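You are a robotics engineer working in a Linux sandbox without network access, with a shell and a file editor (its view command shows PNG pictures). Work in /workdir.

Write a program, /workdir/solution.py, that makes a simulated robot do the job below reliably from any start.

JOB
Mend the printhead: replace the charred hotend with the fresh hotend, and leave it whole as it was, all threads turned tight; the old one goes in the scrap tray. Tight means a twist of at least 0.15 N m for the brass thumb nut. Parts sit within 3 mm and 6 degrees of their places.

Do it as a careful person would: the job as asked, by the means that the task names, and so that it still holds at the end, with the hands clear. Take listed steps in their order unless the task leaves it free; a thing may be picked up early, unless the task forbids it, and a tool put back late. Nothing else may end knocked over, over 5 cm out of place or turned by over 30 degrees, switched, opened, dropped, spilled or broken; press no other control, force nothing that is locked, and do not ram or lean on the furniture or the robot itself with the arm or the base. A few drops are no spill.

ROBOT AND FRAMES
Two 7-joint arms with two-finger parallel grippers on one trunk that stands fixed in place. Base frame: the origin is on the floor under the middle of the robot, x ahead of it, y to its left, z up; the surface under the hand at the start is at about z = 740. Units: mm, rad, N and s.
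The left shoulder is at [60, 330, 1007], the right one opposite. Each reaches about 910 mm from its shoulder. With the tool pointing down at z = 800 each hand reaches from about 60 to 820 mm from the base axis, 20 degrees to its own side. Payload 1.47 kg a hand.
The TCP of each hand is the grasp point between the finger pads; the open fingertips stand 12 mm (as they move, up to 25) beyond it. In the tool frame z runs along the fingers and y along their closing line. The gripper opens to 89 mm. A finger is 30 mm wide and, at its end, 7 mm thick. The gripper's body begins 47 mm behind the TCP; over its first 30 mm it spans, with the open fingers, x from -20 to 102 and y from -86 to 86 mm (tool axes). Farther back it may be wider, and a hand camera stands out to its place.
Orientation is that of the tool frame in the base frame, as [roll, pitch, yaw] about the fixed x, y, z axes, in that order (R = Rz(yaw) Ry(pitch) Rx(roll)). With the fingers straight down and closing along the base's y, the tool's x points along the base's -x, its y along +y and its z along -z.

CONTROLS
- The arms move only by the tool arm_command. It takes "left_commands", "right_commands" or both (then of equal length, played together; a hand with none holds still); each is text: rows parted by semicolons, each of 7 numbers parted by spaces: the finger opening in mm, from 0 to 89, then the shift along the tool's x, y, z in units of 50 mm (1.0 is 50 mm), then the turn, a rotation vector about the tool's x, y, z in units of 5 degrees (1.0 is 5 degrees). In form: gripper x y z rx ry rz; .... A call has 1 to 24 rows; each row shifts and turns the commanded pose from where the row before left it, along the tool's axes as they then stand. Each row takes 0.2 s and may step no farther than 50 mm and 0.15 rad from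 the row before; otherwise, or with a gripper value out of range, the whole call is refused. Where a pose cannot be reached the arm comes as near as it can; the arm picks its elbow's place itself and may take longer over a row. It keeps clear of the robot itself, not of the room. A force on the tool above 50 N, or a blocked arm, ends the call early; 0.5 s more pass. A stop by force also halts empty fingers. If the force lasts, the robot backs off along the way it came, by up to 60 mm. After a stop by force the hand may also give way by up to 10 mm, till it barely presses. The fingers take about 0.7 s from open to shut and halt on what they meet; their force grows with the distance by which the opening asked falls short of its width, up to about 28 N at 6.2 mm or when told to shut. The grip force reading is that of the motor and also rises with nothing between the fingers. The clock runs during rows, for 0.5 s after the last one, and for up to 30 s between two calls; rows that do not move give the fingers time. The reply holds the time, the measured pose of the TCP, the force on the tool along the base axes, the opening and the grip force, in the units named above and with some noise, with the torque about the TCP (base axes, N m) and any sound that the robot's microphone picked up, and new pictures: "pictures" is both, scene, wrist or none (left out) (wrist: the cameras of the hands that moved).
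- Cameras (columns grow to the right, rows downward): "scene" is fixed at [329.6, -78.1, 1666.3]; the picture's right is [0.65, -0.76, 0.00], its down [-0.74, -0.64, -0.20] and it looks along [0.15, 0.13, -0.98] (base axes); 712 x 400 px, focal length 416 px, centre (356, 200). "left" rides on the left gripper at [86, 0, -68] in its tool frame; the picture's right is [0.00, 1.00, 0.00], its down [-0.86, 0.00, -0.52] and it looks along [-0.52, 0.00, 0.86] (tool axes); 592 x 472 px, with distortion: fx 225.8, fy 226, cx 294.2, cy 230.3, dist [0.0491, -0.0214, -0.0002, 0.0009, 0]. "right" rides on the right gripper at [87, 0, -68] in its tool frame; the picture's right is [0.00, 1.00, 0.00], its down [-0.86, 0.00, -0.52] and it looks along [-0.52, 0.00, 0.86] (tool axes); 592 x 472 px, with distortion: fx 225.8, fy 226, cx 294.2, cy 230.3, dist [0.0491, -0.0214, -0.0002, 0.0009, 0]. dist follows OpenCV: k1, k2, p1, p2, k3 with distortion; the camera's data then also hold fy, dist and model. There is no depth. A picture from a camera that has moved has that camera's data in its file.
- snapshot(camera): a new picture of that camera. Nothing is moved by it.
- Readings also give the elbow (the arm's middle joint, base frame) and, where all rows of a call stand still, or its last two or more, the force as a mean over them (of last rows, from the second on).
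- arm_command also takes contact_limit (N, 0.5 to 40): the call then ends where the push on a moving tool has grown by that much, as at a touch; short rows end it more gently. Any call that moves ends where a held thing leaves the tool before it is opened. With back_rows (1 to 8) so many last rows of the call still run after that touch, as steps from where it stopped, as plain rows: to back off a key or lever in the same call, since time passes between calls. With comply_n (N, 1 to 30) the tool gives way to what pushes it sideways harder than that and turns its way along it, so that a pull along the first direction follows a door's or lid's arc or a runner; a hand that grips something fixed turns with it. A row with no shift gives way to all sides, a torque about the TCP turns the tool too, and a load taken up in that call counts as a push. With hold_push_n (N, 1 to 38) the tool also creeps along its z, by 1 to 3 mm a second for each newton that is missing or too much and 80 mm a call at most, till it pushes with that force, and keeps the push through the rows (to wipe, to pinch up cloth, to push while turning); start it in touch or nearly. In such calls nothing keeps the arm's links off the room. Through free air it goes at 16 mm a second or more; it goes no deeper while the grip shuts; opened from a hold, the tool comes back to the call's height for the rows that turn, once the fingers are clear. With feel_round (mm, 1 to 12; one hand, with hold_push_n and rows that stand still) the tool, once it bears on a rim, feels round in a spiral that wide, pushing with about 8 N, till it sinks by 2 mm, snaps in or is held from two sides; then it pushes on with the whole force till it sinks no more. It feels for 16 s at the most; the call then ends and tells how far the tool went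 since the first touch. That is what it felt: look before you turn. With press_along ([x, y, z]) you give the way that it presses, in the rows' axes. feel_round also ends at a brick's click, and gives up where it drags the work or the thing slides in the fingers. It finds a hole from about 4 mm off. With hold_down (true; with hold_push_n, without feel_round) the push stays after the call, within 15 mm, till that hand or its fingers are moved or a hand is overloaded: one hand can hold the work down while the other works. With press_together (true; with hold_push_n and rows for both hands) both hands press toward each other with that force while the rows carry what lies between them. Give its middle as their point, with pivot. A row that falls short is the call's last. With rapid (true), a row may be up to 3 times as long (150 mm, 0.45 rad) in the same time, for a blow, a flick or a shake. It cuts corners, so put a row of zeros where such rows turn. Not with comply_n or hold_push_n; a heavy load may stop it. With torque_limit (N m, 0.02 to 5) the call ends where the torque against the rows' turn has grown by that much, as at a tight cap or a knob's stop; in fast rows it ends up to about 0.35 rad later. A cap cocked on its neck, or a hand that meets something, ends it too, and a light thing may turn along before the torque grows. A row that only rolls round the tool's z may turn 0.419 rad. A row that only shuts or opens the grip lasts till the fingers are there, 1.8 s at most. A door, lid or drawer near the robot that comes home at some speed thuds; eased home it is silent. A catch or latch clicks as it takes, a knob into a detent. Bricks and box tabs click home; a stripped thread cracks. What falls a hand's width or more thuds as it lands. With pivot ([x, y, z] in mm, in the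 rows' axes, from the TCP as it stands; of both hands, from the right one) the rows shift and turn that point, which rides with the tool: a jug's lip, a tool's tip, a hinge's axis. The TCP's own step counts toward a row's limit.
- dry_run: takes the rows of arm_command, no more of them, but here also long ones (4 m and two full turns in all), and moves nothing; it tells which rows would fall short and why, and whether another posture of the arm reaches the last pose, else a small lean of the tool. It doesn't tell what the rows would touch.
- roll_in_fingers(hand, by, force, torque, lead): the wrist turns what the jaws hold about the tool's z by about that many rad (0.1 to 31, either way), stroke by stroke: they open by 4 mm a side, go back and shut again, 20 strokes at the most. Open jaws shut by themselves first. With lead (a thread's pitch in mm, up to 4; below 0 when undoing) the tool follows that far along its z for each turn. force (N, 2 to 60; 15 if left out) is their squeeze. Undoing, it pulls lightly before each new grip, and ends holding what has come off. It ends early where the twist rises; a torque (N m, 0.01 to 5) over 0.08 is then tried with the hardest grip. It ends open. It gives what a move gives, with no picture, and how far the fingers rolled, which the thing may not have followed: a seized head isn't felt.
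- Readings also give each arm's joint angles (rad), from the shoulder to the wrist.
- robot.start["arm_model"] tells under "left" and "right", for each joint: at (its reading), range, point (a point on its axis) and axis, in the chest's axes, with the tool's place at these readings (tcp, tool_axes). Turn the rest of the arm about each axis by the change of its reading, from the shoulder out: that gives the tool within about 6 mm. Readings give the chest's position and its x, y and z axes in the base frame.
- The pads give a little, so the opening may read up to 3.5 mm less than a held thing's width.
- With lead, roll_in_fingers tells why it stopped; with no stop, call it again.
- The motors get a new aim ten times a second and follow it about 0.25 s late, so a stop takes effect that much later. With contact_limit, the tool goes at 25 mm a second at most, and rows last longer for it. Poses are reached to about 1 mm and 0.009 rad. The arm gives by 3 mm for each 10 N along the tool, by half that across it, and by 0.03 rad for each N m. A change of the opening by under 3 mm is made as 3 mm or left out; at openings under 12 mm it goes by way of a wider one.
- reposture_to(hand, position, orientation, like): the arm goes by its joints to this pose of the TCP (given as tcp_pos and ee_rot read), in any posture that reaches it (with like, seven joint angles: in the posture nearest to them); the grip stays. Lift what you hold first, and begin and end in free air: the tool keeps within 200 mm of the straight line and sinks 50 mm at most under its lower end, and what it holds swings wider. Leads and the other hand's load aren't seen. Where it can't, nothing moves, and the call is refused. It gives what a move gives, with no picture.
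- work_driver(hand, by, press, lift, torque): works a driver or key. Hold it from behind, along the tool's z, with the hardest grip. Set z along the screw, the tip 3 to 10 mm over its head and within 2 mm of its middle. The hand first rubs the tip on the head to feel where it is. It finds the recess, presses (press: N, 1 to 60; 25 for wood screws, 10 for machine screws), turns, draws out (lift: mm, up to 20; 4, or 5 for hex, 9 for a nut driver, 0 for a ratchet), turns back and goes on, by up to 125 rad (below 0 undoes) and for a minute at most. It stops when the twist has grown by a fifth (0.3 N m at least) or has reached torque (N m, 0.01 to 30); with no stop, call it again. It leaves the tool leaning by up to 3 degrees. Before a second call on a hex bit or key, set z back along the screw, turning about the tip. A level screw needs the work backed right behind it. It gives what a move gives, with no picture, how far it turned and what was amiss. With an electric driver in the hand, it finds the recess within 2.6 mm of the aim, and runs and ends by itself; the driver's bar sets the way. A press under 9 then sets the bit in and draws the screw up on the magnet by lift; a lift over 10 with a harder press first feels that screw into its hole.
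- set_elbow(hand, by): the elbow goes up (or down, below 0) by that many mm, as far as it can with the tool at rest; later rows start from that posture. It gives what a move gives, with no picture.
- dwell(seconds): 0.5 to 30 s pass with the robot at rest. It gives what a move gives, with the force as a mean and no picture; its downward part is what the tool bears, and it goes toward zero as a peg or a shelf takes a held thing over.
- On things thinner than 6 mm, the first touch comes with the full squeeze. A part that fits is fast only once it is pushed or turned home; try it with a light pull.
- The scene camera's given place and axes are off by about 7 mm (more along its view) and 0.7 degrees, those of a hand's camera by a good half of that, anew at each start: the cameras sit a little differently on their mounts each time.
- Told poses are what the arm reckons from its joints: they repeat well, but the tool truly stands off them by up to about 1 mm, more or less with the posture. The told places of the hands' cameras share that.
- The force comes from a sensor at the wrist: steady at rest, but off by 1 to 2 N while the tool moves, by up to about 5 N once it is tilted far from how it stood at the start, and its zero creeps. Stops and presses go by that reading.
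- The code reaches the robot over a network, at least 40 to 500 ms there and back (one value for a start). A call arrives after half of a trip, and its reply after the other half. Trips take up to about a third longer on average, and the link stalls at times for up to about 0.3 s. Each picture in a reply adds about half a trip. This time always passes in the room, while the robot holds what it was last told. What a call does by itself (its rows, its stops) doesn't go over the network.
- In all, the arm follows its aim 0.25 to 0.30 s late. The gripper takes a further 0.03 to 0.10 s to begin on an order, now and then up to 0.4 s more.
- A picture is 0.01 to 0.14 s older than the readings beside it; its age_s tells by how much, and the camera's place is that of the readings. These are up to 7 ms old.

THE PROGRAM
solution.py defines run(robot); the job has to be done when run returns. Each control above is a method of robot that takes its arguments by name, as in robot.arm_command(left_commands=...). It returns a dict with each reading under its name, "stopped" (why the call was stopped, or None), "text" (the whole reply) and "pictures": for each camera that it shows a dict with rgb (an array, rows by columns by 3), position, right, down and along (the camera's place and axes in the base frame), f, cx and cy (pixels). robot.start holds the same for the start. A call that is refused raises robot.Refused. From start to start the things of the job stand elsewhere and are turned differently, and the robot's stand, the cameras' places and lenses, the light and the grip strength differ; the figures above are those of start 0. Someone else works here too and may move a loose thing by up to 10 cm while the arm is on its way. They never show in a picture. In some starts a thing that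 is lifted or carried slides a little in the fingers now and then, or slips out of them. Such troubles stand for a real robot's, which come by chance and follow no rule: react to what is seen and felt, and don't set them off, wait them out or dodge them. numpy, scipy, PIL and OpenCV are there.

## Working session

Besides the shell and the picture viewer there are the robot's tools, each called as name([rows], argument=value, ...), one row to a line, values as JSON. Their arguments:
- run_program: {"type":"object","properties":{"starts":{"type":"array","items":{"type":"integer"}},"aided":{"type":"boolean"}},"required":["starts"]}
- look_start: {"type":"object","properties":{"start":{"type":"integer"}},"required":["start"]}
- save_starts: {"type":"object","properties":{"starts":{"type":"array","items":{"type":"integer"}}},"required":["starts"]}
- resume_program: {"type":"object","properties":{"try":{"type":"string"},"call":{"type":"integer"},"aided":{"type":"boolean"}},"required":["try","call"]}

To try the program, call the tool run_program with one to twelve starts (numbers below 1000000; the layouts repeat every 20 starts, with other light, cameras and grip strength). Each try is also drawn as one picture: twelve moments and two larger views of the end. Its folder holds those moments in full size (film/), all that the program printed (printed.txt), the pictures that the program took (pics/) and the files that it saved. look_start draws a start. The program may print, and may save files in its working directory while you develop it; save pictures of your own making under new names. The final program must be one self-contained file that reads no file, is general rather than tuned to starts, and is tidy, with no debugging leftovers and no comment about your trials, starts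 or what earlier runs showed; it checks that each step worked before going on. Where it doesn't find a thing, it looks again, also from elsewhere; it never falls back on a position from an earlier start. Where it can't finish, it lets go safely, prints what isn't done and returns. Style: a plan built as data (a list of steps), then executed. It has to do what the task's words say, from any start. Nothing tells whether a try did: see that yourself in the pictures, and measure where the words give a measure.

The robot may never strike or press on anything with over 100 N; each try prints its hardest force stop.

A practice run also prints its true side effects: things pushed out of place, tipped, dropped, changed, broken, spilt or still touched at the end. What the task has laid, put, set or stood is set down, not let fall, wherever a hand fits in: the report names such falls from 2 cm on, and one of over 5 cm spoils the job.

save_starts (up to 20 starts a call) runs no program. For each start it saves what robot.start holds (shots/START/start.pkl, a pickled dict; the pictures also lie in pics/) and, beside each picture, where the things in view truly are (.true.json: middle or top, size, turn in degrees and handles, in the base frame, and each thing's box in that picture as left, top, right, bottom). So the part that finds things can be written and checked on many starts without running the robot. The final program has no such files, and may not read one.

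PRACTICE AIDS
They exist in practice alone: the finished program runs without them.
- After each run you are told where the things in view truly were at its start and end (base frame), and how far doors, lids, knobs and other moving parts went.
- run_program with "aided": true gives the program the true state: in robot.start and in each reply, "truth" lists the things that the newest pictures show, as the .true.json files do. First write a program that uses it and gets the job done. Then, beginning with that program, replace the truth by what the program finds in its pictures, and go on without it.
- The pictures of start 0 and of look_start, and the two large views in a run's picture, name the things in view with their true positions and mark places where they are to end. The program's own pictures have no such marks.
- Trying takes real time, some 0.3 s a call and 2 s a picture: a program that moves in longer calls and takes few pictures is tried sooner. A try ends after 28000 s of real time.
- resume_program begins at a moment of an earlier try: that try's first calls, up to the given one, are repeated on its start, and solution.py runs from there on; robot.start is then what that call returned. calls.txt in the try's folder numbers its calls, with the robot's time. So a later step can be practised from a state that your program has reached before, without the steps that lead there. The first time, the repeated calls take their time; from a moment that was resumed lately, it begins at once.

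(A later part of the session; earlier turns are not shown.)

View /tmp/end029.png

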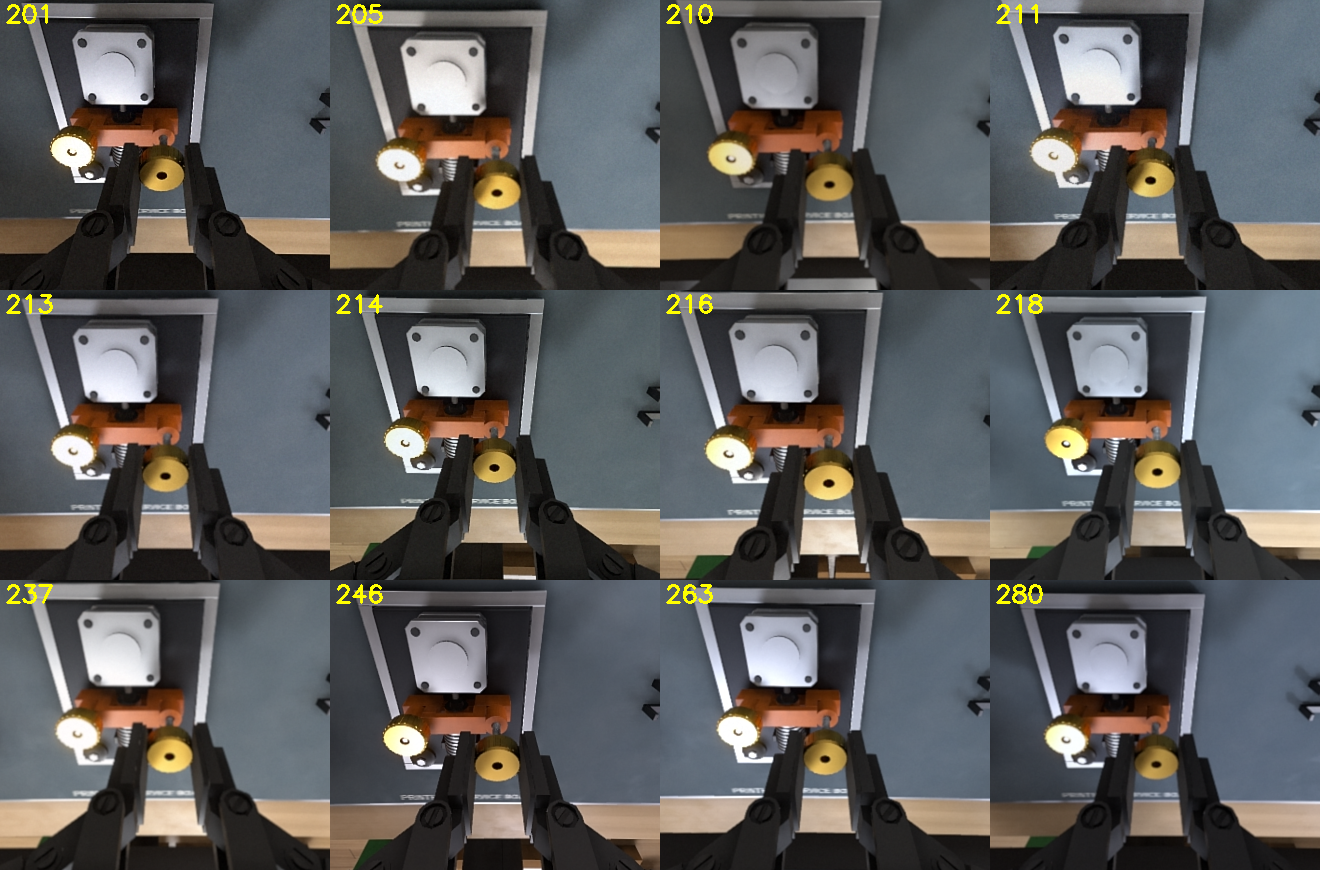

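View /workdir/runs/029_start237/film.png

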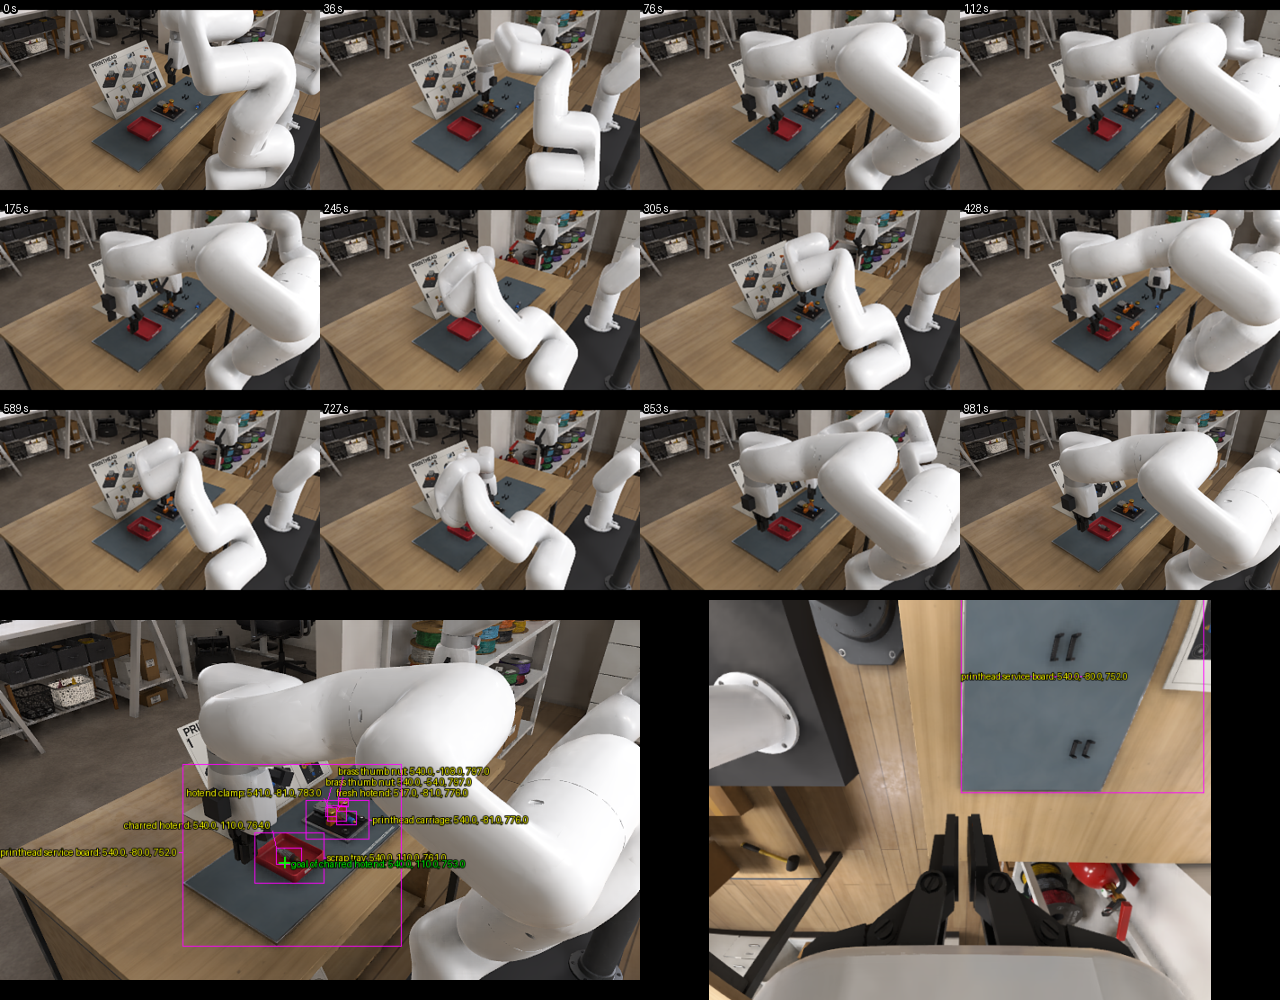

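```bash
cd /workdir; python3 - <<'EOF'
import glob, cv2, numpy as np, re
def pics(s): return sorted(glob.glob(f'/workdir/runs/029_start{s}/pics/*_right.png'),key=lambda p:int(re.findall(r'/(\d+)_right',p)[0]))
def last_step_first(s):
    P=pics(s); n=[int(re.findall(r'/(\d+)_right',p)[0]) for p in P]
    k=max(i for i in range(1,len(n)) if n[i]-n[i-1]>60); return P[k]
def first_step(s):
    P=pics(s); return P[6]
tiles=[]
for name,f in (('237 before',first_step(237)),('237 after',last_step_first(237)),('216 after',last_step_first(216))):
    t=cv2.resize(cv2.imread(f)[110:350,190:410],None,fx=2,fy=2,interpolation=cv2.INTER_CUBIC); cv2.putText(t,name,(5,24),0,0.8,(0,255,255),2); tiles.append(t); print(f)
cv2.imwrite('/tmp/cmp029.png',np.hstack(tiles))
EOF
```

```text
/workdir/runs/029_start237/pics/054_right.png
/workdir/runs/029_start237/pics/443_right.png
/workdir/runs/029_start216/pics/422_right.png
```

View /tmp/cmp029.png

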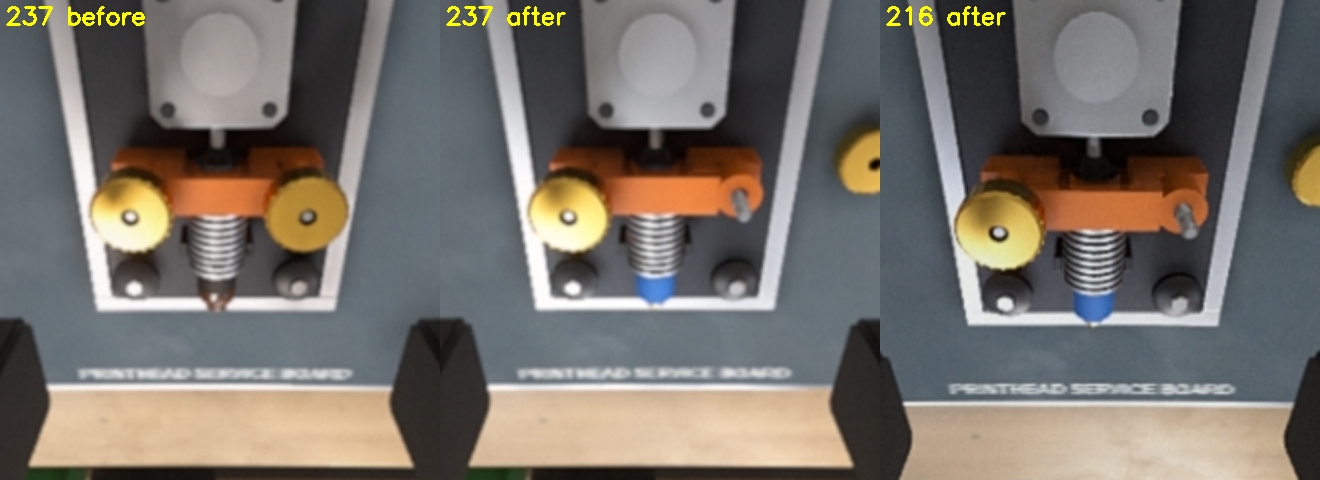

